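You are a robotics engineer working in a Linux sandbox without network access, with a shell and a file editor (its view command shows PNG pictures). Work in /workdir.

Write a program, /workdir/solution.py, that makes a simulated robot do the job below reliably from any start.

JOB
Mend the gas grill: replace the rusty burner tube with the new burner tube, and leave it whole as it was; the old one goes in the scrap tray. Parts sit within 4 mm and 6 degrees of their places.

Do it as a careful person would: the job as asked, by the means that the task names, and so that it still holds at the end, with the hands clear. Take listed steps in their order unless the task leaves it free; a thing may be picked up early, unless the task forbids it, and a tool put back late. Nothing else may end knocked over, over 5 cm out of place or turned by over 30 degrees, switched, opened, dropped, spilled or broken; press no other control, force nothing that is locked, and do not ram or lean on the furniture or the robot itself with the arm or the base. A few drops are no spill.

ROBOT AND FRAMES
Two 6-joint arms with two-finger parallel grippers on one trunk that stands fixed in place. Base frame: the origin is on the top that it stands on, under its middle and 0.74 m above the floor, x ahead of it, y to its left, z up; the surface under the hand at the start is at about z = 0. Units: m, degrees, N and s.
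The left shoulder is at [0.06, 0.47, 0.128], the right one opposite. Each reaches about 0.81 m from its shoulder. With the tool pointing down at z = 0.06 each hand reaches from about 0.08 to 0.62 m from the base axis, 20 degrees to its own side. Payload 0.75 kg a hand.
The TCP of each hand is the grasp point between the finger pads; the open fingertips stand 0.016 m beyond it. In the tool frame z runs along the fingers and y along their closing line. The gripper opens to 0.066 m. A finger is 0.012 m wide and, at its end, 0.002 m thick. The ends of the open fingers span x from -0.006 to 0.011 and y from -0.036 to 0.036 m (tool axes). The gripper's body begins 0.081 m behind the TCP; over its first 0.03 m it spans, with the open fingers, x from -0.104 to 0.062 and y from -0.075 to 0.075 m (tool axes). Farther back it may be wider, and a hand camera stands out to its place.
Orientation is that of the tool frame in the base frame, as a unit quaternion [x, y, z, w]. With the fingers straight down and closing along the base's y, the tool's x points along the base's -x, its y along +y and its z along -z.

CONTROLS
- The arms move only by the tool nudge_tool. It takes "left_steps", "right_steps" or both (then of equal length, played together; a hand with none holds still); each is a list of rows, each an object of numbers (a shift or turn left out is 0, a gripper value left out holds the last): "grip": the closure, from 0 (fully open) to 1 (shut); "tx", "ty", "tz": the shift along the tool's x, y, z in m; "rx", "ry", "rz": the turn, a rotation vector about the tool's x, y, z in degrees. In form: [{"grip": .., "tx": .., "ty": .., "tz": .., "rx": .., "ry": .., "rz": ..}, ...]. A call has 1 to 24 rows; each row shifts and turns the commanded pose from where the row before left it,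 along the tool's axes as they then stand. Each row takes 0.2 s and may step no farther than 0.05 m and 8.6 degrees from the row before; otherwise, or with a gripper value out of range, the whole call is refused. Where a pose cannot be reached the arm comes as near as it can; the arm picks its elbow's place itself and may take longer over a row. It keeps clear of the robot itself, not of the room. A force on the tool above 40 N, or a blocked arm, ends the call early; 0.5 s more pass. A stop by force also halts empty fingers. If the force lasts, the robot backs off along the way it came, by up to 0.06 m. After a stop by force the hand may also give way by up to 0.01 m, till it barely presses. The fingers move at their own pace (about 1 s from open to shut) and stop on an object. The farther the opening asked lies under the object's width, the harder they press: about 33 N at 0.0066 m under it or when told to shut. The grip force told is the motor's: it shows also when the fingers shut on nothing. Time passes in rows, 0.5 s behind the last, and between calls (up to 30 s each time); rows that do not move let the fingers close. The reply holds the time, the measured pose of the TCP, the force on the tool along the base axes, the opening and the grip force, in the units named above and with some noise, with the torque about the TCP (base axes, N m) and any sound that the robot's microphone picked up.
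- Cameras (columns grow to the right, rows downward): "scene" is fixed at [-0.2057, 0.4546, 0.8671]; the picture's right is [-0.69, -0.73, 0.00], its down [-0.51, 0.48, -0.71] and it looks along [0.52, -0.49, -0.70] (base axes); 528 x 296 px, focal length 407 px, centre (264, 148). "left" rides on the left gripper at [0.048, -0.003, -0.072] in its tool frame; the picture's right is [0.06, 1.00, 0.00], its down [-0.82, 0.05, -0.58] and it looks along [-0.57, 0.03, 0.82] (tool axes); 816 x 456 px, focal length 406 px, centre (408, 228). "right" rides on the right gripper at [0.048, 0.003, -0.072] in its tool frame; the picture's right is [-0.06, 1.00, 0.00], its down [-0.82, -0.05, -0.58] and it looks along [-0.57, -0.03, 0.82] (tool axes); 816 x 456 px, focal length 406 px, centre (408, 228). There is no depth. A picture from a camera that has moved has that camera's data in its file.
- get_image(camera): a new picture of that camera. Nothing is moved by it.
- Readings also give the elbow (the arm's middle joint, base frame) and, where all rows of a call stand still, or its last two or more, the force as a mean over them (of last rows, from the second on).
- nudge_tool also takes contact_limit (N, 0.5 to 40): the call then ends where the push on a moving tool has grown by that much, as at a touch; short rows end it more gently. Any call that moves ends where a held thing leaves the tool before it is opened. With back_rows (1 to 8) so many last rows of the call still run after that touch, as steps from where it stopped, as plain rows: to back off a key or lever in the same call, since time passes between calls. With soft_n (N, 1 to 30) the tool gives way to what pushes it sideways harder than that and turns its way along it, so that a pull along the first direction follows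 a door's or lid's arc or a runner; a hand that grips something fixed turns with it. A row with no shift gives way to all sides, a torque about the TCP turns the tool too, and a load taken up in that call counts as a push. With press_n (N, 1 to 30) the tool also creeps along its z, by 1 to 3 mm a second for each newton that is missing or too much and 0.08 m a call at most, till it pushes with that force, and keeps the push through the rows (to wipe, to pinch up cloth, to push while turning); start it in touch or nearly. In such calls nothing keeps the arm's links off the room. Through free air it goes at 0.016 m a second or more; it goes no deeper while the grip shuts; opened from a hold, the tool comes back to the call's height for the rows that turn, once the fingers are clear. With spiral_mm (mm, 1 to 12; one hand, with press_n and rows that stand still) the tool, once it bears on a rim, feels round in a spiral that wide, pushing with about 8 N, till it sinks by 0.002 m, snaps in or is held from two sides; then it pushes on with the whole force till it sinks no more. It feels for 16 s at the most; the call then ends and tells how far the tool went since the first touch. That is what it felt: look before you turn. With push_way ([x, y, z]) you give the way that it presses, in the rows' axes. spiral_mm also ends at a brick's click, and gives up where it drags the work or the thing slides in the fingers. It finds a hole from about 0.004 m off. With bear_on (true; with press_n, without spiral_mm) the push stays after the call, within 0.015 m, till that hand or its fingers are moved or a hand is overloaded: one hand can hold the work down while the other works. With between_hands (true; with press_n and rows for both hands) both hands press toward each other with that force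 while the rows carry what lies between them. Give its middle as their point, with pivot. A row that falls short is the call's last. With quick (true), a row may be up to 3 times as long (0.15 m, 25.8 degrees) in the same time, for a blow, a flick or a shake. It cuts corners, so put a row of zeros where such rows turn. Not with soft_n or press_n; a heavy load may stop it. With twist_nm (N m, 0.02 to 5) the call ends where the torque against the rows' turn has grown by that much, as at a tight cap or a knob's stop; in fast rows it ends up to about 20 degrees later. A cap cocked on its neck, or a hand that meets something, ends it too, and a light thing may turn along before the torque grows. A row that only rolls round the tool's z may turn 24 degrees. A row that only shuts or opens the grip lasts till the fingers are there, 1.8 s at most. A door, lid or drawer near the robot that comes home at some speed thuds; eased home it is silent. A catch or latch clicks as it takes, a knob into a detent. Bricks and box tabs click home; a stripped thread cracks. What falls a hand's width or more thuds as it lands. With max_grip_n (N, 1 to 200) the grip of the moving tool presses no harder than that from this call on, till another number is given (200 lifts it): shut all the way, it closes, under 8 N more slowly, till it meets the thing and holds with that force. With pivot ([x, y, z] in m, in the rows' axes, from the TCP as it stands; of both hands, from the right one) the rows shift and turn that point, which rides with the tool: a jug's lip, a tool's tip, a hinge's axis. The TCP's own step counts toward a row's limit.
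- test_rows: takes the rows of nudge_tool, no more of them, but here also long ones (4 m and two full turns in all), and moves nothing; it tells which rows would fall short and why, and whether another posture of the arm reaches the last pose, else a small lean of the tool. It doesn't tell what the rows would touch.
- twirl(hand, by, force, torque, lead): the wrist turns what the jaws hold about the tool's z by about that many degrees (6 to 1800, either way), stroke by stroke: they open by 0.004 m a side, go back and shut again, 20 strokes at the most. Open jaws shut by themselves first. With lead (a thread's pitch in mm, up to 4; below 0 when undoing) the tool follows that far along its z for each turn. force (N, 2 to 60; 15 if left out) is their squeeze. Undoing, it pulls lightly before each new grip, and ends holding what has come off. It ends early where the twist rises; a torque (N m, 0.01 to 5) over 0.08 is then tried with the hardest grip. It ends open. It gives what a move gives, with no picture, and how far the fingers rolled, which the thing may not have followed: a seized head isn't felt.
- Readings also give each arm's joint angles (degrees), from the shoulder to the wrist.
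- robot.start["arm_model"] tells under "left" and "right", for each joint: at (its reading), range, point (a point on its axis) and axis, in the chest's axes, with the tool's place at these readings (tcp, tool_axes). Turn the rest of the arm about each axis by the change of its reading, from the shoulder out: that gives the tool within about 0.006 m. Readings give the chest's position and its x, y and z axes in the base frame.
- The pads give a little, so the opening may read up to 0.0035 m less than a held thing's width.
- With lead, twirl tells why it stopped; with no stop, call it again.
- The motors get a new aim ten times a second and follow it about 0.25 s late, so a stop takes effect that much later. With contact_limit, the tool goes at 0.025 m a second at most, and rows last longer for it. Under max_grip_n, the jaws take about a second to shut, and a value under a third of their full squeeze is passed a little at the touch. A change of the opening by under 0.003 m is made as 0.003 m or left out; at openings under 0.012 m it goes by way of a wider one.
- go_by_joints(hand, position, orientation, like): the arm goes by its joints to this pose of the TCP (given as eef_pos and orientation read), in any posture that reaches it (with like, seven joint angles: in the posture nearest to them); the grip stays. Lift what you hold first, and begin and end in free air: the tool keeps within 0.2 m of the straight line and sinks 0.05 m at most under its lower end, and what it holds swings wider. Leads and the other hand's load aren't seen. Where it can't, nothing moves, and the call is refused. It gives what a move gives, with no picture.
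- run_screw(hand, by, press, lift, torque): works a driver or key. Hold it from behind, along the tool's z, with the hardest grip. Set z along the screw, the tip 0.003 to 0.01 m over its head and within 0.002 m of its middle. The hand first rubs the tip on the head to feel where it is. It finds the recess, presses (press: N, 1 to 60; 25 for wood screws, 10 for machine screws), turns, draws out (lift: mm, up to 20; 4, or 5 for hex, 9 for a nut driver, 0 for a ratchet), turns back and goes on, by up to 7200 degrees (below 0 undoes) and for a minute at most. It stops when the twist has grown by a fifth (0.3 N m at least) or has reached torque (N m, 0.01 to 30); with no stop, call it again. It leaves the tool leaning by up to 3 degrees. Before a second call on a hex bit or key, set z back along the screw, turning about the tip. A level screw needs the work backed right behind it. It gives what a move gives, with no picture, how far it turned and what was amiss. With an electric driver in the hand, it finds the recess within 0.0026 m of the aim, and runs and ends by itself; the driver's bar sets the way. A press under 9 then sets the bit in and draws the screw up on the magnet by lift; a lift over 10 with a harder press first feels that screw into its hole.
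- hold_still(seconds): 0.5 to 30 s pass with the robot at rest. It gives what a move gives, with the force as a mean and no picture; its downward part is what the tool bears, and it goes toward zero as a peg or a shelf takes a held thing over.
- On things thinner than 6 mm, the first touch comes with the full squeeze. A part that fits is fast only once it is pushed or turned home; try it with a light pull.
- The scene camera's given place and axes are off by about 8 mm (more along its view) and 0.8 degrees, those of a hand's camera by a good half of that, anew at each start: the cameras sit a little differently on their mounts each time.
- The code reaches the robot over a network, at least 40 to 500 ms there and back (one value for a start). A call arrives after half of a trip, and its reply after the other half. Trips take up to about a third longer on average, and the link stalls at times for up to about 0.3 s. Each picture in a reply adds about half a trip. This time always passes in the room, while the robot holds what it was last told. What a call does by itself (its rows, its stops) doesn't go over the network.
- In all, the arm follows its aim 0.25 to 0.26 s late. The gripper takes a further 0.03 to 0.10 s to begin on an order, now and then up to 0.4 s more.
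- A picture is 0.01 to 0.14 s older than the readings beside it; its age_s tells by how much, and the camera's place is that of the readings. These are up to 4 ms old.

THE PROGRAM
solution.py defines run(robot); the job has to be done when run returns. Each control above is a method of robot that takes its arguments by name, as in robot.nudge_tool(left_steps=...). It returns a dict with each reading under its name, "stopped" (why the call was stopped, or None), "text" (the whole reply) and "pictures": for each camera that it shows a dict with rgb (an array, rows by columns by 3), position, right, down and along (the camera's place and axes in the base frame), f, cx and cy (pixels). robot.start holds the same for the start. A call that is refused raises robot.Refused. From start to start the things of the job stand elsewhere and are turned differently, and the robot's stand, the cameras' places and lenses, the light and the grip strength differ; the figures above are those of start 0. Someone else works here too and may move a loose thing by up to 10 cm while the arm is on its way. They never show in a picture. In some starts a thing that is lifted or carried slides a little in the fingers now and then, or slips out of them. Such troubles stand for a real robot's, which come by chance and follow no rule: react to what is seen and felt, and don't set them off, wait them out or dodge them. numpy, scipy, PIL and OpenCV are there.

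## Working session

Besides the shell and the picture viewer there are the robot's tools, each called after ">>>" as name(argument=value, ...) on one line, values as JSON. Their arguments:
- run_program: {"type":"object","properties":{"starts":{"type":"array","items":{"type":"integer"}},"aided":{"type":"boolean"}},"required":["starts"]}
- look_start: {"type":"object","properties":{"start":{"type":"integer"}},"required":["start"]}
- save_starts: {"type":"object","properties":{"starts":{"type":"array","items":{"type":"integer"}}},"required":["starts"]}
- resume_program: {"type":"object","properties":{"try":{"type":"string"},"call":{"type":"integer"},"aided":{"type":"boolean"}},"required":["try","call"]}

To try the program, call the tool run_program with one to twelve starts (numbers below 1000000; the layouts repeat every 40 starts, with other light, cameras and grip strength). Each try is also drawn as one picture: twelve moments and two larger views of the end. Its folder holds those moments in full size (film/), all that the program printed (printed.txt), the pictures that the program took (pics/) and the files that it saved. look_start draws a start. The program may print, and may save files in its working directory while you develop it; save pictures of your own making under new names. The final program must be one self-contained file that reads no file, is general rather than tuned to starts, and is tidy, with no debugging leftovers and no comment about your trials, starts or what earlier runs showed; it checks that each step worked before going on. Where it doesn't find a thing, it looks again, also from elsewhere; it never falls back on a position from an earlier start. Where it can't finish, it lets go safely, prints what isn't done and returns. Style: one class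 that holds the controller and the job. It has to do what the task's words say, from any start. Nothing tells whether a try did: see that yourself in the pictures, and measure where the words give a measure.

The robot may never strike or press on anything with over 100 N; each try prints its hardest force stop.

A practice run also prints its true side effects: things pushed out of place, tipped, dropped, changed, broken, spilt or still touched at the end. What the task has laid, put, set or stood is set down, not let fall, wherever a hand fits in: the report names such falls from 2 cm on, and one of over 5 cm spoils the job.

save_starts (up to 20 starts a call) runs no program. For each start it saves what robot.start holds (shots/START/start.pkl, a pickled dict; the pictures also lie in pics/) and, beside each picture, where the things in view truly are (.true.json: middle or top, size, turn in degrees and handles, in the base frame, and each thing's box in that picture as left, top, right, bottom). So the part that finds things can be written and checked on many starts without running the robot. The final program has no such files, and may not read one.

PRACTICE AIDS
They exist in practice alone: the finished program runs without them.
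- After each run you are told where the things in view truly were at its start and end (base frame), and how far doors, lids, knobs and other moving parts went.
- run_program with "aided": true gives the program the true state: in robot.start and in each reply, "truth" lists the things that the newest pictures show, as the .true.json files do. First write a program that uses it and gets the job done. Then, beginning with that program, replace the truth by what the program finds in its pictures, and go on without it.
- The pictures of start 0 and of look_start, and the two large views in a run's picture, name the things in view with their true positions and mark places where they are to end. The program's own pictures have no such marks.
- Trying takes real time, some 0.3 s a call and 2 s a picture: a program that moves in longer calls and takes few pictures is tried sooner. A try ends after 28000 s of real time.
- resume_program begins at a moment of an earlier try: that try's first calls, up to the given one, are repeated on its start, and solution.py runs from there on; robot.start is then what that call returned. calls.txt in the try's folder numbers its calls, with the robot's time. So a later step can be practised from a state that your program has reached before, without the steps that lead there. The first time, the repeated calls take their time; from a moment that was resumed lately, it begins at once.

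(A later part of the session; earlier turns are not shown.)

```bash
cd /workdir; cat src/00_head.py src/10_vision.py src/20_models.py
```

```text
"""Replace the rusty burner tube of a gas grill with two arms and their hand cameras.

Poses are 4 x 4 matrices in the base frame, lengths are metres, angles are degrees.
"""
from contextlib import suppress
from itertools import product
from types import SimpleNamespace

import cv2
import numpy as np
from numpy.linalg import inv, norm
from scipy.optimize import least_squares
from scipy.spatial.transform import Rotation


# ---------------------------------------------------------------- geometry

def shift(x=0.0, y=0.0, z=0.0):
    """A translation; the arguments may be arrays."""
    x, y, z = np.broadcast_arrays(x, y, z)
    pose = np.tile(np.eye(4), x.shape + (1, 1))
    pose[..., :3, 3] = np.stack([x, y, z], -1)
    return pose


def turn(axis, angle):
    """A rotation about "x", "y" or "z"; the angle may be an array."""
    angle = np.radians(angle)
    i, j = {"x": (1, 2), "y": (2, 0), "z": (0, 1)}[axis]
    pose = np.tile(np.eye(4), np.shape(angle) + (1, 1))
    pose[..., i, i] = pose[..., j, j] = np.cos(angle)
    pose[..., j, i] = np.sin(angle)
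    pose[..., i, j] = -np.sin(angle)
    return pose


def from_vector(v):
    """The pose with translation v[:3] and rotation vector v[3:] in radians."""
    pose = shift(*v[:3])
    pose[:3, :3] = cv2.Rodrigues(np.array(v[3:], float))[0]
    return pose


def to_vector(pose):
    return np.r_[pose[:3, 3], Rotation.from_matrix(pose[:3, :3]).as_rotvec()]


def apply(pose, points):
    return points @ np.swapaxes(pose[..., :3, :3], -1, -2) + pose[..., None, :3, 3]


def gap(a, b):
    """Distance and angle between two poses."""
    v = to_vector(inv(a) @ b)
    return norm(v[:3]), np.degrees(norm(v[3:]))


def yaw_of(pose):
    return np.degrees(np.arctan2(pose[1, 0], pose[0, 0]))


def tilt_of(pose):
    return np.degrees(np.arccos(np.clip(pose[2, 2], -1, 1)))


def flat(x, y, yaw, z=0.0):
    return shift(x, y, z) @ turn("z", yaw)


def flattened(pose):
    """The pose laid flat on the table."""
    return flat(*pose[:2, 3], yaw_of(pose))


def raised(pose, dz):
    return shift(z=dz) @ pose


def pointing_down(yaw, pitch=0.0, roll=0.0):
    """Tool axes that face the direction yaw; pitch swings the fingertips forward."""
    return turn("z", yaw) @ turn("x", roll) @ turn("y", 180 - pitch)


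# ---------------------------------------------------------------- the arms

SIDES = {"left": 1, "right": -1}
SHOULDER = np.array([0.06, 0.47, 0.128])
UPPER_ARM = (0.05955, 0.3)
FOREARM = 0.3
WRIST_TO_TCP = 0.2
JOINT_LOW = np.array([-170, -100, 24.5, -120, 12, -170])
JOINT_HIGH = np.array([170, 67, 165, 120, 123, 170])
USUAL_PLAY = np.array([0.18, 0.8, 0.38, 0.13, 0.14, 0.12])
FULL_OPENING = 0.066


def make_arm(name):
    """An arm: offset is how far its joints truly stand from their readings, eye its camera's mount."""
    return SimpleNamespace(
        name=name, side=SIDES[name], shoulder=SHOULDER * (1, SIDES[name], 1), offset=np.zeros(6),
        stated_eye=None, eye=None, lead=np.zeros(6), play=USUAL_PLAY.copy(),
        doubt=np.array([np.diag([play, 0.3 * play]) ** 2 for play in USUAL_PLAY]))


def forward(arm, q):
    """Pose of the TCP for joint angles q[..., 6]."""
    q = np.moveaxis(np.asarray(q, float), -1, 0)
    return (shift(*arm.shoulder) @ turn("z", -q[0]) @ turn("y", q[1])
            @ shift(UPPER_ARM[0], 0, UPPER_ARM[1]) @ turn("y", q[2]) @ shift(z=FOREARM)
            @ turn("z", -q[3]) @ turn("y", q[4]) @ turn("z", -q[5]) @ shift(z=WRIST_TO_TCP))


def inverse(arm, pose):
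    """Elbow-up joint angles for TCP poses; out of reach, the elbow comes out straight."""
    wrist = pose[..., :3, 3] - WRIST_TO_TCP * pose[..., :3, 2] - arm.shoulder
    waist = -np.arctan2(wrist[..., 1], wrist[..., 0])
    upper, crank = np.hypot(*UPPER_ARM), np.arctan2(*UPPER_ARM)
    bend = np.arccos(np.clip(((wrist ** 2).sum(-1) - upper ** 2 - FOREARM ** 2)
                             / (2 * upper * FOREARM), -1, 1))
    lean = (np.arctan2(np.hypot(wrist[..., 0], wrist[..., 1]), wrist[..., 2])
            - np.arctan2(FOREARM * np.sin(bend), upper + FOREARM * np.cos(bend)))
    m = turn("y", -np.degrees(lean + bend)) @ turn("z", np.degrees(waist)) @ pose
    return np.degrees(np.stack([
        waist, lean - crank, bend + crank, -np.arctan2(m[..., 1, 2], m[..., 0, 2]),
        np.arccos(np.clip(m[..., 2, 2], -1, 1)), -np.arctan2(m[..., 2, 1], -m[..., 2, 0])], -1))


def read_pose(reply, arm):
    pose = shift(*reply[arm.name + "_eef_pos"])
    pose[:3, :3] = Rotation.from_quat(reply[arm.name + "_orientation"]).as_matrix()
    return pose


# ---------------------------------------------------------------- seeing edges

GREY, RED, YELLOW, EITHER, STEEL, RUST = range(6)
POINT, TANGENT, BRIGHT, FACING = (slice(i, i + 3) for i in (0, 3, 6, 9))
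RADIUS, CHANNEL = 12, 13


def edge(a, b, bright, count, channel=GREY, radius=0.0, facing=(0, 0, 0)):
    """Samples of a straight edge; bright points to the side with more of the channel.

    With a radius it is one flank of a bright round bar whose axis runs from a to b.
    With facing, it shows only to a camera on that side.
    """
    a, b = np.array(a, float), np.array(b, float)
    points = a + np.outer((np.arange(count) + 0.5) / count, b - a)
    rest = np.r_[(b - a) / norm(b - a), bright, facing, radius, channel]
    return np.c_[points, np.tile(rest, (count, 1))]


def bar(a, b, radius, count, channel=GREY, facing=(0, 0, 0)):
    return np.vstack([edge(a, b, (0, 0, 0), count, channel, s * radius, facing) for s in (-1, 1)])


def spot(centre, u, v, count, channel=GREY):
    """Samples round a dark ellipse with the half axes u and v."""
    angles = np.arange(count) * 2 * np.pi / count
    rays = np.outer(np.cos(angles), u) + np.outer(np.sin(angles), v)
    sides = np.outer(-np.sin(angles), u) + np.outer(np.cos(angles), v)
    normal = np.cross(u, v)
    return np.vstack([edge(centre + ray - side, centre + ray + side, ray, 1, channel,
                           facing=normal / norm(normal)) for ray, side in zip(rays, sides)])


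def moved(model, pose):
    model = model.copy()
    model[:, POINT] = apply(pose, model[:, POINT])
    for column in (TANGENT, BRIGHT, FACING):
        model[:, column] = model[:, column] @ pose[:3, :3].T
    return model


def gradients(rgb, blur):
    """For grey, red and yellow, the gradient of a measure that hardly depends on the light."""
    r, g, b = np.moveaxis(cv2.GaussianBlur(rgb.astype(np.float32), (0, 0), blur), -1, 0)
    grey = (r + g + b) / 3
    channels = (60 * np.log(grey + 25), 120 * (r - (g + b) / 2) / (grey + 60),
                100 * ((r + g) / 2 - b) / (grey + 60))
    return [np.dstack([cv2.Sobel(c, cv2.CV_32F, 1, 0), cv2.Sobel(c, cv2.CV_32F, 0, 1)]) / 8
            for c in channels]


def make_view(picture):
    axes = Rotation.from_matrix(np.c_[picture["right"], picture["down"], picture["along"]])
    pose = shift(*picture["position"])
    pose[:3, :3] = axes.as_matrix()
    rgb = np.ascontiguousarray(picture["rgb"])
    return SimpleNamespace(rgb=rgb, pose=pose, f=picture["f"], slopes=gradients(rgb, 0.6),
                           centre=np.array([picture["cx"], picture["cy"]]) - 0.5,
                           hidden=np.zeros(rgb.shape[:2], np.uint8), tint=np.ones(3))


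def pixels(view, points):
    """Where points in the camera's frame show in its picture."""
    depth = points[..., 2:]
    return np.where(depth > 0.015, view.f * points[..., :2] / np.maximum(depth, 0.015)
                    + view.centre, -1000.0)


def sample(image, uv, outside=0, mode=cv2.INTER_LINEAR):
    return cv2.remap(image, uv.astype(np.float32), None, mode, borderValue=outside)


def hide(view, points, margin=4):
    """Mark the convex outline of points in the base frame as hidden from the view."""
    points = apply(inv(view.pose), points)
    points[:, 2] = np.maximum(points[:, 2], 0.016)
    outline = cv2.convexHull(pixels(view, points).astype(np.int32))
    cv2.fillConvexPoly(view.hidden, outline, 1)
    cv2.polylines(view.hidden, [outline], True, 1, 2 * margin)


def outline_in(view, model, pose):
    """Points in the camera's frame, their normals in the picture and whether they face it."""
    model = moved(model, inv(view.pose) @ pose)
    points, radius = model[:, POINT], model[:, RADIUS]
    across = np.cross(model[:, TANGENT], points)
    across /= norm(across, axis=1, keepdims=True) + 1e-12
    side = np.where(radius != 0, -np.sign(radius), np.sign((across * model[:, BRIGHT]).sum(1)))
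    normals = across[:, :2] / (norm(across[:, :2], axis=1, keepdims=True) + 1e-12)
    facing = -(model[:, FACING] * points).sum(1) / norm(points, axis=1)
    shows = (facing > 0.3) | ~model[:, FACING].any(1)
    return points + across * radius[:, None], normals * side[:, None], shows


def match_edges(view, model, pose, reach):
    """Look along each sample's normal, reach pixels either way, for the edge it stands for."""
    points, normals, shows = outline_in(view, model, pose)
    uv = pixels(view, points)
    steps = np.arange(-reach - 0.5, reach + 0.6, 0.5)
    rays = uv[:, None] + normals[:, None] * steps[:, None]
    strength = np.zeros(rays.shape[:2])
    for channel in np.unique(model[:, CHANNEL]).astype(int):
        rows = model[:, CHANNEL] == channel
        nx, ny = normals[rows].T[:, :, None]
        for source in ((GREY, RED) if channel == EITHER else (channel,)):
            gx, gy = np.moveaxis(sample(view.slopes[source], rays[rows], 0, cv2.INTER_CUBIC), -1, 0)
            along = np.abs(gx * nx + gy * ny) if channel == EITHER else gx * nx + gy * ny
            strength[rows] += np.maximum(along - np.abs(gx * ny - gy * nx), 0)
    hidden = sample(view.hidden, rays, 1, cv2.INTER_NEAREST) > 0
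    strength[hidden] = 0
    before, here, after = strength[:, :-2], strength[:, 1:-1], strength[:, 2:]
    peaks = (here >= before) & (here > after) & (here > 1.5)
    merit = peaks * np.sqrt(here) * np.exp(-0.85 * (steps[1:-1] / reach) ** 2)
    best = np.arange(len(uv)), merit.argmax(1)
    curve = np.minimum(before[best] - 2 * here[best] + after[best], -1e-6)
    offset = steps[1:-1][best[1]] + 0.25 * (before[best] - after[best]) / curve
    shows &= ~hidden[:, len(steps) // 2]
    return uv + normals * offset[:, None], normals, shows & (merit[best] > 0), shows


def fit(view, model, pose, frame, sigma, reaches, start=np.zeros(6)):
    """Move the model onto the picture's edges.

    The pose may change by about sigma (metres, degrees) along and round the axes of frame.
    """
    sigma = np.r_[sigma[:3], np.radians(sigma[3:])]
    v, local = start * sigma, inv(frame) @ pose
    hits, shows = np.zeros(0), np.zeros(1)
    for reach in reaches:
        found, normals, good, shows = match_edges(view, model, frame @ from_vector(v) @ local, reach)
        if good.sum() < 6:
            hits = np.zeros(0)
            break
        found, normals, used = found[good], normals[good], model[good]
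        scale = max(0.8, reach / 4)
        axes = inv(view.pose) @ frame
        for _ in range(3):
            points = outline_in(view, used, frame @ from_vector(v) @ local)[0]
            miss = ((pixels(view, points) - found) * normals).sum(1)
            pull = np.c_[normals, -(normals * points[:, :2]).sum(1) / points[:, 2]]
            pull = (pull * view.f / points[:, 2:]) @ axes[:3, :3]
            slope = np.c_[pull, np.cross(apply(inv(axes), points) - v[:3], pull)]
            weight = 1 / (1 + (miss / scale) ** 2) / (2 * scale) ** 2
            normal = (slope.T * weight) @ slope + np.diag(sigma ** -2)
            v = v - np.linalg.solve(normal, (slope.T * weight) @ miss + v / sigma ** 2)
        hits = np.exp(-0.5 * (miss / 1.2) ** 2)
    return SimpleNamespace(pose=frame @ from_vector(v) @ local, hits=hits.sum(),
                           share=hits.sum() / max(shows.sum(), 20),
                           merit=hits.sum() - 0.3 * shows.sum() - 0.5 * norm(v / sigma) ** 2)


def best_fit(view, model, pose, frame, sigma, reaches, tries):
    """The best of several fits, begun from scattered poses."""
    starts = np.random.default_rng(0).normal(size=(tries, 6)) * (np.arange(tries) > 0)[:, None]
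    return max((fit(view, model, pose, frame, sigma, reaches, s) for s in starts),
               key=lambda result: result.merit)


def top_view(view, centre, half, z, cell):
    """The picture drawn onto the level z round centre, and which cells it really shows."""
    ticks = np.arange(-round(half / cell), round(half / cell) + 1) * cell
    x, y = np.meshgrid(centre[0] + ticks, centre[1] + ticks)
    uv = pixels(view, apply(inv(view.pose), np.dstack([x, y, np.full_like(x, z)])))
    distance = norm(view.pose[:3, 3] - (centre[0], centre[1], z))
    smooth = cv2.GaussianBlur(view.rgb, (0, 0), max(0.3, 0.35 * cell * view.f / distance))
    return sample(smooth, uv), sample(view.hidden, uv, 1, cv2.INTER_NEAREST) == 0


def is_rust(view, rgb):
    r, g, b = np.moveaxis((rgb + 8.0) / view.tint, -1, 0)
    return (r > 1.3 * g) & (r < 2.4 * g) & (g > 1.1 * b) & (g < 1.8 * b) & (rgb.min(-1) < 180)


def is_yellow(view, rgb):
    r, g, b = np.moveaxis((rgb + 8.0) / view.tint, -1, 0)
    return (g > 1.5 * b) & (r < 1.6 * g)


def steel_tone(view, rgb):
    """A measure that is high for what is bright and without colour."""
    levels = np.log((rgb + 8.0) / view.tint)
    return 2 * levels.min(-1) - levels.max(-1)


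def stripes(view, rgb, channel, normal, cell):
    """How much each cell of a top view lies on a stripe of steel or rust as wide as a tube."""
    tone = is_rust(view, rgb) if channel == RUST else steel_tone(view, rgb)
    tone = cv2.GaussianBlur(tone.astype(np.float32), (0, 0), 0.004 / cell)
    step = np.round(normal * 0.024 / cell).astype(int)
    rise = np.maximum(tone - np.maximum(np.roll(tone, step, (1, 0)), np.roll(tone, -step, (1, 0))), 0)
    return rise / (rise + 0.15) - 0.2


def borders(slopes, channel, normal, slack):
    """How much each cell of a top view lies within slack cells of an edge with that normal."""
    (nx, ny), total = normal, 0
    for source in ((GREY, RED) if channel == EITHER else (channel,)):
        gx, gy = np.moveaxis(slopes[source], -1, 0)
        along = np.abs(gx * nx + gy * ny) if channel == EITHER else gx * nx + gy * ny
        total = total + np.maximum(along - 1.5 * np.abs(gx * ny - gy * nx), 0)
    total = cv2.dilate((total / (total + 3)).astype(np.float32), np.ones((2 * slack + 1,) * 2))
    return total - cv2.blur(total, (15, 15)) / 2 - 0.1


def scan(view, model, z, centre, half, yaws, count, cell=0.002, slack=1):
    """Slide and turn a model that rests at height z over a square; return its best poses."""
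    model = moved(model, shift(z=z))
    level = np.median(model[:, 2])
    size = round(half / cell)
    side, pad = 2 * size + 1, round((norm(model[:, :2], axis=1).max() + 0.06) / cell)
    rgb, shown = top_view(view, centre, (size + pad) * cell, level, cell)
    shown = cv2.erode(shown.astype(np.uint8), np.ones((2 * slack + 3,) * 2)).astype(np.float32)
    slopes, responses = gradients(rgb, 0.5), {}
< truncated lines 347-464 >
...5, 286, 15)):
        rows.append(moved(edge((-0.001, y, 0.026), (0.001, y, 0.026), (0, 1, 0), 1, EITHER,
                               facing=(0, 0, 1.2)), rolled(angle)))
    for s in (-1, 1):
        inward, side = (-s, 0, 0), (0.6 * s, 0, 0)
        rows += [moved(ports, rolled(s * 38)),
                 edge((s * 0.0038, -0.1017, 0.0258), (s * 0.0038, -0.0863, 0.0258), (s, 0, 0), 6, facing=top),
                 edge((-0.0038, s * 0.0077 - 0.094, 0.0258), (0.0038, s * 0.0077 - 0.094, 0.0258),
                      (0, s, 0), 6, facing=top),
                 edge((s * 0.0141, 0.088, 0.0025), (s * 0.0141, 0.1095, 0.0025), inward, 6, EITHER),
                 edge((s * 0.0141, 0.085, 0), (s * 0.0141, 0.1095, 0), inward, 8, EITHER, facing=under),
                 edge((s * 0.011, 0.07, 0.002), (s * 0.011, 0.085, 0), inward, 4, EITHER, facing=under),
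                 edge((s * 0.011, 0.07, 0.002), (s * 0.011, 0.07, 0.0238), (0, 1, 0), 8, EITHER, facing=side),
                 edge((s * 0.011, 0.07, 0.0238), (s * 0.011, 0.088, 0.0025), (0, 1, 0), 10, EITHER,
                      facing=side)]
    return np.vstack(rows)


def tube_flanks(channel):
    return bar((0, -0.1, 0.013), (0, 0.075, 0.013), 0.0113, 24, channel)


def finger_edges(opening):
    rows = []
    for s in (-1, 1):
        y = s * opening / 2
        rows += [edge((-0.0022, y, 0.016), (-0.019, y + s * 0.0047, -0.03), (0, -s, 0), 20),
                 edge((0.0077, y, 0.016), (-0.0022, y, 0.016), (0, -s, 0), 8),
                 edge((0.0077, y + s * 0.0017, 0.016), (0.0139, y + s * 0.0153, -0.015),
                      (1, 0, 0.3), 20)]
    return np.vstack(rows)


def finger_hull(opening, side):
    """Corners, in the tool's frame, of what a finger hides from its camera."""
    corners = np.array([(-0.0022, 0, 0.016), (0.0077, 0, 0.016), (0.0077, 0.0017, 0.016),
                        (-0.026, 0.0068, -0.05), (0.0185, 0.0255, -0.038), (0.012, 0.06, -0.05),
                        (-0.026, 0.09, -0.05)])
    return (corners + (0, opening / 2, 0)) * (1, side, 1)


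def tray_edges():
    a, b, z = 0.06, 0.14, 0.028
    return np.vstack([edge((s * a, 0.01 - b, z), (s * a, b - 0.01, z), (-s, 0, 0), 30, YELLOW)
                      for s in (-1, 1)]
                     + [edge((0.01 - a, s * b, z), (a - 0.01, s * b, z), (0, -s, 0), 15, YELLOW)
                        for s in (-1, 1)])


def box_corners(size):
    """Corners of a box of half width, half length and height that stands on its origin."""
    return np.array(list(product((-size[0], size[0]), (-size[1], size[1]), (0, size[2]))))


def make_tray():
    return SimpleNamespace(name="scrap tray", edges=tray_edges(), rough=tray_edges(), period=0,
                           size=(0.06, 0.14, 0.028), turns=(0, 180), pose=None, roll=0, seen=False)


def make_part(grasps, **facts):
    """A part of the grill.

    seat is its pose in the grill, and up to entry above that it can touch what guides it there.
    Where something could catch it on the way up, it halts at the heights of stages.
    The fingers come opened to spread and close on width. Its pattern repeats along y with period.
    rough is the model that is scanned for, solids are boxes that hide what lies behind the part.
    Between two looks it may move in the fingers by about creep; the hand makes up for a turn of
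    up to leeway round each of its axes. Each grasp is a pose of the TCP in the part's frame and
    its cost. To drag the part, a grasp may be shifted by one of its handles. A tube that does not
    lie upright keeps a level pose, and roll is how far it is turned from that.
    """
    part = SimpleNamespace(**facts, pose=None, roll=0, seen=False, held=None, untouched=True)
    part.grasps, part.awkward = (np.array(column) for column in zip(*grasps))
    part.shunned = {name: np.zeros(len(grasps)) for name in SIDES}
    part.corners = box_corners(part.size)
    part.drags = np.array([shift(x, y) @ grasp for x, y in part.handles for grasp in part.grasps])
    part.rough = facts.get("rough", part.edges[::2])
    part.solids = facts.get("solids", [part.corners])
    part.outline = np.array(list(product((-1, 0, 1), np.linspace(-1, 1, 9), [0]))) * part.size
    return part


def make_grate():
    grasps = [(shift(0, y, 0.0155) @ pointing_down(facing, pitch, roll) @ shift(z=-0.004 - abs(roll) / 2500),
               (pitch / 30) ** 2 + (roll / 8) ** 2 + 70 * abs(y))
              for facing, pitch, roll, y in product((0, 180), (0, 8, 16, 24), (-5, 0, 5),
                                                    (-0.022, 0, 0.022))]
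    solids = ([box_corners((0.08, 0.0025, 0.005)) + (0, k * 0.022, 0.013) for k in range(-5, 6)]
              + [box_corners((0.003, 0.114, 0.006)) + (s * 0.077, 0, 0.012) for s in (-1, 1)])
    return make_part(grasps, name="grate", edges=grate_edges(fine=True), rough=grate_edges()[::2],
                     size=(0.08, 0.114, 0.018), solids=solids,
                     seat=shift(HALF_PITCH, 0, 0.107), entry=0.021, offcentre=0, stages=(),
                     spread=0.058, width=0.048, period=0.022, turns=(0, 180), rolls=(-5, 0, 5),
                     creep=(0.0002, 0.001, 0.0015, 1.5, 1.5, 1), leeway=(6, 4, 10),
                     handles=product((-0.045, 0, 0.045), (-0.066, 0, 0.066)))


def make_shield():
    grasps = [(shift(0, y, 0.008) @ pointing_down(facing, pitch) @ shift(z=-0.012),
               (pitch / 35) ** 2 + 25 * abs(y))
              for facing, pitch, y in product((90, -90), (0, 7, 14, 21), (-0.012, 0, 0.012))]
    return make_part(grasps, name="heat shield", edges=shield_edges(), size=(0.028, 0.113, 0.026),
                     seat=shift(HALF_PITCH, 0, 0.075), entry=0.016, offcentre=0, stages=(),
                     spread=FULL_OPENING, width=0.0556, period=0.0492, turns=(0, 180), rolls=(-6, 0, 6),
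                     creep=(0.001, 0.0015, 0.0015, 1.5, 2, 1), leeway=(6, 3, 10),
                     handles=product([0], (-0.08, -0.04, 0, 0.04, 0.08)))


def make_tube(name, colour):
    leans = [(0, 0), (0, 4), (0, 8), (0, 16), (0, 24), (0, 32), (0, 38), (7, 0), (7, 5), (7, 11), (7, 16),
             (7, 24), (14, 0), (14, 3), (15, 8), (15, 16), (15, 32), (18, 0), (28, 0), (28, 7), (28, 16)]
    grasps = [(shift(0, y, 0.013) @ pointing_down(facing, pitch, signed) @ shift(z=-(roll / 480) ** 2)
               @ inv(PADS), (pitch / 35) ** 2 + (roll / 12) ** 2 + 60 * abs(y))
              for (pitch, roll), facing, y in product(leans, (90, -90), (-0.008, 0, 0.008))
              for signed in sorted({-roll, roll})]
    rough = np.vstack([edge((0, -0.107, 0.015), (0, 0.107, 0.015), (1, 0, 0), 40, colour),
                       tube_flanks(GREY if colour == STEEL else EITHER)])
    return make_part(grasps, name=name, edges=tube_edges(), rough=rough, size=(0.014, 0.11, 0.026),
                     seat=shift(HALF_PITCH, 0.004, 0.046), entry=0.024, offcentre=0.004, stages=(0.01, 0.03),
                     spread=0.03, width=0.0205, period=0.008, turns=(0,), rolls=range(-45, 46, 15),
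                     creep=(0.001, 0.0015, 0.0015, 1.5, 2, 1), leeway=(6, 1.5, 10),
                     handles=product([0], (-0.06, -0.03, 0, 0.03, 0.055)))


def rustiness(view, tube):
    """For points on the back of a tube at that pose, whether they show the colour of rust."""
    back = np.array(list(product(np.linspace(-0.008, 0.008, 9), np.linspace(-0.1, 0.07, 170), [0.02])))
    return is_rust(view, colours_at(view, apply(tube, back)))


def gleam(view, tube):
    """For points along a tube at that level pose, whether it outshines what lies on either side."""
    points = np.array(list(product((-0.017, 0, 0.017), np.linspace(-0.1, 0.07, 35), [0.013])))
    uv = pixels(view, apply(inv(view.pose) @ tube, points)).reshape(3, -1, 2)
    left, back, right = steel_tone(view, sample(view.rgb, uv))
    return (back > np.maximum(left, right) + 0.1)[~sample(view.hidden, uv, 1, cv2.INTER_NEAREST).any(0)]


def yellowness(view, tray):
    floor = np.array(list(product(np.linspace(-0.04, 0.04, 9), np.linspace(-0.12, 0.12, 25), [0.004])))
    return is_yellow(view, colours_at(view, apply(tray, floor)))


def share_of(flags):
    return flags.sum() / max(len(flags), 1)


def guess_poses(view, thing, z, centre, half, rolls):
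    """Poses up to half from centre at which a thing that rests at about height z may show.

    A tube is found as a line first, which off the table may slope. It is then tried along that
    line, either way round and with each of the rolls.
    """
    poses = scan(view, thing.rough, z, centre, half, np.arange(0, 180, 2.5), 12)
    if len(thing.turns) > 1:
        return poses[:4]
    sigma = (0.003, 0.001, 0.006, 3.5, 0.3, 3) if z else (0.003, 0.001, 0.0005, 0.3, 0.3, 3)
    fits = [best_fit(view, tube_flanks(EITHER), pose, pose, sigma, reaches_for(view, pose, 0.005), 3)
            for pose in poses]
    lines = []
    for result in sorted(fits, key=lambda r: -r.merit):
        if all((np.abs(inv(line) @ result.pose)[(0, 1, 0), (3, 3, 1)] > (0.004, 0.03, 0.05)).any()
               for line in lines):
            lines.append(result.pose)
    slides = (shift(y=np.arange(-5, 6) * thing.period)[:, None] @ turn("z", (0, 180))).reshape(-1, 4, 4)
    return [max((fit(view, thing.edges, pose, pose, (0.002, 0.003, 0.002, 1, 2, 1),
                     reaches_for(view, pose, 0.003)[::2]) for pose in line @ slides @ rolled(roll)),
                key=lambda r: r.merit).pose for line, roll in product(lines[:4], rolls)]


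def levelled(pose):
    """For the true pose of a thing, the pose to handle it by and its roll."""
    roll = (np.degrees(np.arctan2(-pose[2, 0], pose[2, 2])) + 135) % 360 - 135
    return (pose, 0) if abs(roll) < 45 else (pose @ rolled(-roll), roll)


def resting(roll):
    """The roll to which a tube tips when it is let go on a level top."""
    return np.sign(roll) * min(np.abs(RESTING_ROLLS), key=lambda rest: abs(rest - abs(roll)))


def track(view, thing, pose, frame, sigma, trusted=False):
    """Fit a thing near pose, also one step of its pattern to either side.

    A trusted pose is not given up for such a step as long as it suits the picture.
    """
    if trusted:
        first = best_fit(view, thing.edges, pose, frame, sigma, reaches_for(view, pose, 0.002), 4)
        if first.share > 0.6 and abs((inv(pose) @ first.pose)[1, 3]) < 0.0025:
            return first
    first = best_fit(view, thing.edges, pose, frame, sigma, reaches_for(view, pose, 2.5 * max(sigma[:3])), 6)
    if not thing.period or first.share < 0.3:
        return first
    results = [fit(view, thing.edges, first.pose @ shift(y=k * thing.period), frame, sigma, (3, 2))
               for k in (-1, 0, 1)]
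    return max(results, key=lambda r: r.merit - 3 * norm(r.pose[:3, 3] - pose[:3, 3]) / thing.period)


def track_in_hand(view, part):
    """The pose of a held part, or None; it may have slid, swung or rolled between the pads."""
    pose, pads = view.tool @ part.held, view.tool @ PADS
    edges = moved(part.edges, rolled(part.roll))
    edges[~edges[:, FACING].any(1), CHANNEL] = EITHER
    part = SimpleNamespace(**{**vars(part), "edges": edges})
    frame = pose.copy()
    frame[:3, 3] = pads[:3, 3]
    result = track(view, part, pose, frame, part.creep, trusted=True)
    if result.share < 0.7 or result.hits < 45:
        along = "x" if abs(part.held[0, 0]) > 0.5 else "y"
        starts = [raised(pads, -slide) @ turn("y", swing) @ inv(pads) @ frame @ turn(along, roll)
                  @ inv(frame) @ pose for slide, swing, roll in product(
                      (-0.003, 0, 0.004, 0.009), (-30, -20, -12, -6, 0, 6, 12, 20, 30), part.rolls)]
        wide = np.multiply(part.creep, (1, 1, 1.3, 2, 2, 1))
        results = [fit(view, edges[::2], start, start @ inv(pose) @ frame, wide, (16, 9, 5, 3))
                   for start in starts]
        results = [track(view, part, r.pose, r.pose @ inv(pose) @ frame, wide)
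                   for r in sorted(results, key=lambda r: -r.merit)[:4]]
        result = max([result] + results, key=lambda r: r.merit)
    return result.pose if result.share > 0.52 and result.hits > 45 else None


def hold(part, held):
    """Note how a part lies in the fingers, and work out the grasp to place it by.

    That is the true grasp, but turned no farther from the planned one than the part's leeway;
    skew is the angle that is left over. The grasp aloft is higher by as much as the part droops.
    """
    turned = np.degrees(to_vector(inv(part.way.grasp @ held))[3:])
    excess = turned - np.clip(turned, np.negative(part.leeway), part.leeway)
    pads = shift(*(inv(held) @ PADS)[:3, 3])
    rest = pads @ from_vector(np.r_[0, 0, 0, -np.radians(excess)]) @ inv(pads)
    part.held, part.grasp, part.skew = held, rest @ inv(held), norm(excess)
    part.aloft = raised(part.grasp, -min(apply(rest, part.corners)[:, 2].min(), 0))


def alike(thing, pose, other):
    """Of the poses that look the same for a thing, the one that is turned most like other."""
    return min((pose @ turn("z", yaw) for yaw in thing.turns), key=lambda p: gap(p, other)[1])


def expected(thing, pose, within=(0.006, 4)):
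    """Whether pose is about where the thing was last known to be."""
    last = None if thing.pose is None else thing.pose @ rolled(thing.roll)
    return last is not None and np.less(gap(alike(thing, pose, last), last), within).all()


def sits(part, goal, height, level=0.009):
    """Whether every corner of the part is that near to where it is at goal."""
    miss = apply(alike(part, part.pose, goal), part.corners) - apply(goal, part.corners)
    return np.abs(miss[:, 2]).max() < height and norm(miss[:, :2], axis=1).max() < level


OTHER_HALF = np.vstack([rim_edges(), moved(grate_edges(), shift(-HALF_PITCH, 0, 0.107))])
WHOLE_GRILL = np.vstack([OTHER_HALF, moved(grate_edges(), shift(HALF_PITCH, 0, 0.107))])
GRILL_BOXES = ((0.173, 0.123, 0.128), (0.206, 0.055, 0.11), (0.16, 0.136, 0.1), (0.1, 0.156, 0.09))
ROBOT_BOXES = [(shift(x=-0.1), (0.115, 0.025, 1)), (shift(), (0.045, 0.045, 0.09))] + [
    (flat(SHOULDER[0], side * SHOULDER[1], yaw), (0.11, 0.05, 1))
    for side, yaw in product((1, -1), (0, 45, 90, 135))]


def sight_grill(view, model, near):
    """The pose of the grill in a hand's picture, or None; the camera's pose may be degrees off."""
    poses = scan(view, model[::3], 0, near[:2, 3], 0.2, yaw_of(near) + np.arange(-90, 90, 3), 3, 0.004)
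    results = []
    for pose in [near] + poses:
        rough = best_fit(view, rim_edges(), pose, raised(pose, RIM[2]),
                         (0.015, 0.015, 0.015, 4, 4, 3), (40, 25, 15, 8), 3)
        results.append(best_fit(view, model, rough.pose, rough.pose @ shift(z=RIM[2]),
                                (0.003, 0.003, 0.003, 1, 1, 0.7), (8, 5, 3, 3), 4))
    result = max(results, key=lambda r: r.merit)
    return result.pose if result.share > 0.6 and result.hits > len(model) / 4 else None
```

```bash
cd /workdir; cat src/25_plan.py; cat src/30_control.py | head -130
```

```text
# ---------------------------------------------------------------- planning

LONGEST_REACH = 0.599
WIDEST_WAIST = 75.7
CARRY_HEIGHT = 0.146
STRAIGHT_RISE = 0.03
LEANS = (0, 4, 8, 12, 16, 20)
IMPOSSIBLE = 30
HANDOVER_COST = 2.5
MOST_SKEW = 6
RIGHTING_TURN = 66
SEAT, TABLE, TRAY, ASIDE, UPRIGHT = "seat", "table", "tray", "aside", "upright"
MAP_CENTRE, MAP_HALF, MAP_CELL = np.array([0.3, 0.0]), 0.8, 0.005
MAP_SHAPE = (2 * round(MAP_HALF / MAP_CELL) + 1,) * 2
MAP_LEVELS = (0.034, 0.114, 0.134)
WORKSPACE = (shift(0.4), (0.45, 0.67, 1))


def wrist_of(arm, tools):
    return tools[..., :3, 3] - WRIST_TO_TCP * tools[..., :3, 2] - arm.shoulder


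def spare_swing(arm, wrist):
    """How far the arm may still swing toward the trunk."""
    bearing = np.degrees(np.arctan2(wrist[..., 1], wrist[..., 0]))
    return WIDEST_WAIST + arm.side * (bearing + arm.offset[0])


def within_reach(arm, pose):
    """The pose, shifted on its level as far as the arm's length and the trunk demand."""
    wrist = wrist_of(arm, pose)
    radius = np.sqrt(max(LONGEST_REACH ** 2 - wrist[2] ** 2, 0.01))
    back = turn("z", arm.side * max(-spare_swing(arm, wrist), 0))[:2, :2]
    return shift(*back @ wrist[:2] * min(radius / norm(wrist[:2]), 1) - wrist[:2]) @ pose


def polar(arm, point):
    """Bearing and level distance of a point from a shoulder."""
    x, y = np.asarray(point)[:2] - arm.shoulder[:2]
    return np.degrees(np.arctan2(y, x)), np.hypot(x, y)


def arc(arm, start, goal):
    """Poses that swing round the shoulder, drawing in and rising early, reaching out late."""
    q0, q1 = inverse(arm, start), inverse(arm, goal)
    spin = (q0[0] - q1[0]) + (q1[5] - q0[5])
    rest = goal[:3, :3] @ start[:3, :3].T @ turn("z", -spin)[:3, :3]
    spin += np.degrees(np.arctan2(rest[1, 0] - rest[0, 1], rest[0, 0] + rest[1, 1]))
    lean = to_vector(inv(turn("z", spin) @ start) @ goal)[3:]
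    (b0, r0), (b1, r1) = polar(arm, start[:3, 3]), polar(arm, goal[:3, 3])
    z0, z1 = start[2, 3], goal[2, 3]
    inner, upper = min(r0, r1, 0.55 - 0.003 * min(abs(b1 - b0), 50)), max(z0, z1)
    length = np.radians(abs(b1 - b0)) * inner + 1.5 * (r0 + r1 - 2 * inner + abs(z1 - z0))
    count = 2 + int(max(length / 0.022, (abs(spin) + np.degrees(norm(lean))) / 4.2))
    poses = []
    for t in np.sin(np.arange(1, count) / count * np.pi / 2) ** 2:
        early, late = (1 - t) ** 3, t ** 3
        pose = turn("z", t * spin) @ start @ from_vector(np.r_[0, 0, 0, t * lean])
        pose[:3, 3] = (flat(*arm.shoulder[:2], b0 + t * (b1 - b0))
                       @ shift(inner + early * (r0 - inner) + late * (r1 - inner), 0,
                               upper + early * (z0 - upper) + late * (z1 - upper)))[:3, 3]
        poses.append(within_reach(arm, pose))
    return np.array(poses + [goal])


def lifted(arm, part, poses, lean, rise=None):
    """The part on its way up from poses, by default at the height where it is carried.

    Once free of its seat it moves midway between the walls and leans, so that the wrist comes
    nearer to the shoulder.
    """
    top = np.maximum(CARRY_HEIGHT - poses[..., 2, 3], STRAIGHT_RISE + 0.01)
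    rise = top if rise is None else np.minimum(rise, top)
    away = np.einsum("...i,...ij->...j", poses[..., :2, 3] - arm.shoulder[:2], poses[..., :2, :2])
    angle = lean * np.clip((rise - STRAIGHT_RISE) / (top - STRAIGHT_RISE), 0, 1) / norm(away, axis=-1)
    pitch, roll = np.clip(angle * away[..., 1], -10, 10), -angle * away[..., 0]
    dip = np.radians(part.size[1] * np.abs(pitch) + part.size[0] * np.abs(roll))
    middle = shift(0, np.interp(rise - STRAIGHT_RISE, (0, 0.02), (0, -part.offcentre)), part.size[2] / 2)
    return (shift(z=rise + dip) @ poses @ middle @ turn("x", pitch) @ turn("y", roll)
            @ shift(z=-part.size[2] / 2))


def stretch(arm, tools):
    """A cost that rises as the arm straightens or nears the trunk, and steeply where it cannot go."""
    wrist = wrist_of(arm, tools)
    reach, spare = norm(wrist, axis=-1), spare_swing(arm, wrist)
    return (np.maximum(10 * reach - 5, 0) ** 2 + 3000 * np.maximum(reach - LONGEST_REACH, 0)
            + np.maximum(1 - spare / 3, 0) / 2 + 30 * np.maximum(-spare, 0))


def lift_costs(arm, part, poses, grasps):
    """For each lean, pose and grasp, what it costs to lift the part."""
    return np.array([stretch(arm, lifted(arm, part, poses, lean)[..., None, :, :] @ grasps) + lean / 25
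                     for lean in LEANS])


def gripper_points(spread):
    """Points on the fingers, the camera and the underside of the gripper, in the tool's frame."""
    half = [(0.003, spread / 2 + 0.002, 0.016), (0.01, spread / 2 + 0.015, -0.015),
            (0, spread / 2 + 0.042, -0.05), (0.07, 0.022, -0.062), (0.062, 0.02, -0.081),
            (-0.104, 0.02, -0.081)] + [(x, 0.075, -0.077) for x in (-0.104, -0.05, 0.005, 0.062)]
    return np.vstack([half, np.array(half) * (1, -1, 1)])


def body_points(spread):
    points = gripper_points(spread)
    return points[points[:, 2] < -0.03]


def slanted(tool, poses):
    """The poses over a tool, shifted so that near it fingers that lean sideways follow their faces."""
    x, y, z = tool[:3, 1]
    aside = np.interp(poses[..., 2, 3] - tool[2, 3], (0, 0.03, 0.09), (0, 0.03, 0)) * z / (z * z - 1)
    return shift(aside * x, aside * y) @ poses


def cramping(grill, tools, spread):
    """What it costs for the hand to come near the walls of the open half of the grill."""
    tools = inv(grill @ shift(HALF_PITCH)) @ tools
    x, y, z = np.moveaxis(apply(tools, body_points(spread)), -1, 0)
    room = np.maximum(z - RIM[2], np.minimum(0.08 - np.abs(x), 0.114 - np.abs(y))).min(-1)
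    camera_low = np.abs(tools[..., 2, 0]) > 0.44
    return np.interp(room, (-0.003, 0, 0.002), (IMPOSSIBLE, 1, 0)) + IMPOSSIBLE * camera_low


def righting(part):
    """The turn that takes a tube past its next edge toward lying upright."""
    return -np.sign(part.roll) * RIGHTING_TURN


def map_cells(points):
    cells = np.round((points[..., :2] - MAP_CENTRE + MAP_HALF) / MAP_CELL).astype(np.int32)
    return np.clip(cells, 0, MAP_SHAPE[0] - 1)


def footprints(boxes, above=0.0):
    """A map of the table that is 1 under the boxes that stand taller than above."""
    covered = np.zeros(MAP_SHAPE, np.uint8)
    for pose, size in boxes:
        corners = apply(pose, box_corners(size))
        if corners[:, 2].max() > above:
            cv2.fillConvexPoly(covered, cv2.convexHull(map_cells(corners)), 1)
    return covered


def bare_table(views, boxes):
    """A map of the table between the boxes, and beyond them where a view shows its plain colour."""
    between = np.zeros(MAP_SHAPE, np.uint8)
    corners = [apply(pose, box_corners(np.add(size, 0.02))) for pose, size in boxes]
    cv2.fillConvexPoly(between, cv2.convexHull(map_cells(np.vstack(corners))), 1)
    x, y = np.meshgrid(*(np.linspace(c - MAP_HALF, c + MAP_HALF, MAP_SHAPE[0]) for c in MAP_CENTRE))
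    bare, square = between.copy(), np.ones((5, 5))
    for view in views:
        for points in corners[len(ROBOT_BOXES):]:
            hide(view, points)
        rgb, shown = top_view(view, MAP_CENTRE, MAP_HALF, 0, MAP_CELL)
        r, g, b = np.moveaxis(np.log(cv2.medianBlur(rgb, 3) + 8.0), -1, 0)
        colour = np.dstack([g / 0.45, (r - g) / 0.05, (b - g) / 0.05])
        shown &= np.hypot(x - view.pose[0, 3], y - view.pose[1, 3]) < 0.5
        surely = shown & ((between > 0) | (np.hypot(x - view.pose[0, 3], y - view.pose[1, 3]) < 0.2))
        if surely.sum() > 200:
            plain = shown & (np.abs(colour - np.median(colour[surely], axis=0)).max(-1) < 1)
            bare |= cv2.morphologyEx(plain.astype(np.uint8), cv2.MORPH_OPEN, square)
    bare = cv2.erode(cv2.morphologyEx(bare, cv2.MORPH_CLOSE, square), np.ones((9, 9)))
    return (bare | between) & footprints([WORKSPACE]) > 0


def crowding_map(boxes, bare):
    """For each level over the table, what it costs to be near the boxes or off the bare table."""
    doubtful = cv2.GaussianBlur(1 - bare.astype(np.float32), (0, 0), 0.015 / MAP_CELL)
    layers = []
    for level, weight in zip((0,) + MAP_LEVELS, (4, 2, 2, 1.5)):
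        room = cv2.distanceTransform(1 - footprints(boxes, level), cv2.DIST_L2, 5) * MAP_CELL
        layers.append(np.interp(room, (0, 0.005, 0.012, 0.025, 0.05), (30, 6, 1.5, 0.4, 0))
                      + weight * doubtful ** 2)
    return np.array(layers)


def crowding(costs, points):
    cells = map_cells(points)
    met = costs[np.searchsorted(MAP_LEVELS, points[..., 2]), cells[..., 1], cells[..., 0]]
    return met.max(-1) + met.mean(-1)


def effort(arm, part, poses, grasps, costs):
    """For each pose and grasp, what it costs to take or set the part there.

    costs is a crowding map, or None within the grill.
    """
    tools = poses[:, None] @ grasps
    q = inverse(arm, tools)
    beyond = np.maximum(JOINT_LOW + 8 - q, q - JOINT_HIGH + 8).clip(0)
    beyond[..., 2] *= q[..., 2] > 90
    total = (stretch(arm, raised(tools, STRAIGHT_RISE)) + beyond.sum(-1) + (q[..., 5] / 250) ** 2
             + lift_costs(arm, part, poses, grasps).min(0))
    if costs is None:
        return total + stretch(arm, tools)
    return total + crowding(costs, apply(tools, gripper_points(part.spread)))


def table_spots(part, arms, costs, count):
    """Roomy places for the part on the table that all these arms may reach, and their costs."""
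    x, y = (a.ravel() for a in np.meshgrid(np.arange(0, 0.7, 0.015), np.arange(-0.7, 0.7, 0.015)))
    wrists = [wrist_of(arm, shift(x, y)) for arm in arms]
    radii = np.array([norm(wrist[:, :2], axis=1) for wrist in wrists])
    spare = np.array([spare_swing(arm, wrist) for arm, wrist in zip(arms, wrists)])
    remote = (np.maximum(10 * radii - 5, 0) ** 2 + np.maximum(-spare / 6, 0) ** 2).sum(0)
    near = (radii.min(0) > 0.25) & (remote < 5)
    poses = (shift(x[near], y[near])[:, None] @ turn("z", np.arange(0, 360, 15))).reshape(-1, 4, 4)
    crowded = crowding(costs, apply(poses, part.outline))
    luck = 2.5 * np.random.default_rng(0).random(len(poses))
    best = np.argsort(crowded + remote[near].repeat(24) + luck)[:count]
    return poses[best], crowded[best]


def over(container, size, pose):
    """Whether the middle of a thing lies within the outline of a container."""
    return bool((np.abs((inv(container) @ pose)[:2, 3]) < size[:2]).all())


def best_lean(arm, part, pose, grasp):
    return LEANS[lift_costs(arm, part, pose, grasp[None]).argmin()]


def cheapest(arm, part, poses, grasps, total, costs, place):
    """Of the moves with the least total, the best one when its way through the air counts too."""
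    ways = []
    for index in np.argsort(total, axis=None)[:120:8]:
        i, j = np.unravel_index(index, total.shape)
        if ways and total[i, j] > min(way.cost for way in ways):
            break
        path = arc(arm, *(lifted(arm, part, pose, best_lean(arm, part, pose, grasps[j])) @ grasps[j]
                          for pose in (part.pose, poses[i])))
        points = np.vstack([gripper_points(part.width), apply(inv(grasps[j]), part.outline)])
        ways.append(SimpleNamespace(cost=total[i, j] + crowding(costs, apply(path, points)).max(),
                                    arm=arm, grasp=grasps[j], goal=poses[i], place=place))
    return min(ways, key=lambda way: way.cost)


# ---------------------------------------------------------------- the controller and the job

GRILL_VIEWS = ((0.30, 0, 5), (0.24, 60, 0), (0.25, -60, 0), (0.22, 0, 22),
               (0.27, 30, 10), (0.27, -30, 10), (0.22, 0, 0))
PUSH = np.array([1, 2, 3, 4, 5, 6, 7, 8, 9, 9, 8, 7, 6, 5, 4, 3]) / 1000
ROW_KEYS = ("tx", "ty", "tz", "rx", "ry", "rz")


class Lost(Exception):
    """The part is no longer in the fingers."""


class Stuck(Exception):
    """The job cannot go on."""


class GrillRepair:
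    """Drives both arms through the repair, guided by the cameras."""

    def __init__(self, robot):
        self.robot = robot
        self.reply = robot.start
        self.fresh = True
        self.arms = self.left, self.right = make_arm("left"), make_arm("right")
        for arm in self.arms:
            camera = make_view(robot.start["pictures"][arm.name]).pose
            arm.eye = arm.stated_eye = inv(read_pose(robot.start, arm)) @ camera
        self.grill, self.grill_seen = None, True
        self.bare = np.zeros(MAP_SHAPE, bool)
        self.tray = make_tray()
        self.grate, self.shield = make_grate(), make_shield()
        self.old, self.new = make_tube("rusty tube", RUST), make_tube("new tube", STEEL)
        self.parts = [self.grate, self.shield, self.old, self.new]
        self.todo = [(self.grate, TABLE), (self.shield, TABLE), (self.old, TRAY), (self.new, SEAT),
                     (self.shield, SEAT), (self.grate, SEAT)]

    # ------------------------------------------------------------ moving

    def joints(self, arm):
        """The joints' readings; those of the right arm count in mirror image."""
        angles = np.array(self.reply[arm.name + "_joint angles"])[[0, 1, 3, 4, 5, 6]]
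        return angles * (arm.side, 1, 1, arm.side, 1, arm.side)

    def tool(self, arm):
        """Where the TCP truly is."""
        return forward(arm, inverse(arm, read_pose(self.reply, arm)) + arm.offset)

    def opening(self, arm):
        return self.reply[arm.name + "_opening"]

    def take_in(self, reply):
        """Keep a reply; what a joint has moved by is no longer lead of its command."""
        before = [self.joints(arm) for arm in self.arms]
        self.reply, self.fresh = reply, True
        for arm, angles in zip(self.arms, before):
            arm.lead -= self.joints(arm) - angles

    def refresh(self):
        if not self.fresh:
            self.take_in(self.robot.hold_still(seconds=0.5))

    def follow(self, arm, poses, touching=False):
        """Lead the TCP through true poses; return whether the move ran to its end.

        Friction makes each joint trail its command by its play, so the command leads by as
        much. Lead and play are estimated from the free moves.
        """
        self.refresh()
        start = self.joints(arm)
        aims, side, mark = [start + arm.lead], np.zeros(6), start
        for q in inverse(arm, np.array(poses)) - arm.offset:
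            moves = np.abs(q - mark) > 0.07
            side, mark = np.where(moves, np.sign(q - mark), side), np.where(moves, q, mark)
            aims.append(q + np.where(side, side * arm.play, 0.7 * np.clip(arm.lead, -arm.play, arm.play)))
        commanded = list(forward(arm, np.array(aims + aims[-1:])))
        rows = []
        for a, b in zip(commanded, commanded[1:]):
            v = to_vector(inv(a) @ b)
            parts = 1 + int(max(norm(v[:3]) / 0.045, norm(v[3:]) / 0.14))
            steps = [from_vector(v * k / parts) for k in range(parts + 1)]
            for c, d in zip(steps, steps[1:]):
                v = to_vector(inv(c) @ d)
                rows.append(dict(zip(ROW_KEYS, np.r_[v[:3], np.degrees(v[3:])].tolist())))
        arm.lead = aims[-1] - start
        for batch in np.array_split(rows, 1 + (len(rows) - 1) // 24):
            self.take_in(self.robot.nudge_tool(**{arm.name + "_steps": list(batch)}))
            if self.reply["stopped"] or "short" in self.reply["text"]:
                arm.lead[:] = 0
                arm.doubt[:, 0, 0] = 1
                self.grill_seen &= "force" not in str(self.reply["stopped"])
                return False
        if not touching:
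            self.learn_play(arm, side, self.joints(arm) - start)
        return True

    @staticmethod
    def learn_play(arm, side, travelled):
        """A Kalman step for each joint: one that has been moving leads by just its play."""
        for j, doubt in enumerate(arm.doubt):
            doubt += np.diag([0.03 ** 2 + (0.02 * np.abs(travelled).max()) ** 2, 0.01 ** 2])
            if side[j] * travelled[j] > 0.15 or side[j] * arm.lead[j] > arm.play[j]:
                slope = np.array([1, -side[j]])
                gain = doubt @ slope / (slope @ doubt @ slope + 0.15 ** 2)
                change = gain * (arm.lead[j] - side[j] * arm.play[j])
                arm.lead[j] -= change[0]
                arm.play[j] = np.clip(arm.play[j] - change[1], 0.4 * USUAL_PLAY[j], 1.6 * USUAL_PLAY[j])
                doubt -= np.outer(gain, slope @ doubt)

    def glide(self, arm, goal, step=0.004, touching=False):
        """Go to goal in a straight line."""
        self.refresh()
        start = self.tool(arm)
        v = to_vector(inv(start) @ goal)
        count = 2 + int(max(norm(v[:3]) / step, np.degrees(norm(v[3:])) / 3))
        return self.follow(arm, [start @ from_vector(v * k / count) for k in range(1, count + 1)],
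                           touching)

    def settle(self, arm, goal, level=0.0007, height=0.0015):
        """Glide to goal and correct until the TCP is within the given distances of it."""
        for _ in range(6):
            if not self.glide(arm, goal):
                return False
            miss = self.tool(arm)[:3, 3] - goal[:3, 3]
            if norm(miss[:2]) < level and abs(miss[2]) < height and gap(self.tool(arm), goal)[1] < 0.5:
                break
        return True

    def swing(self, arm, goal):
        self.refresh()
        return self.follow(arm, arc(arm, self.tool(arm), goal))
```

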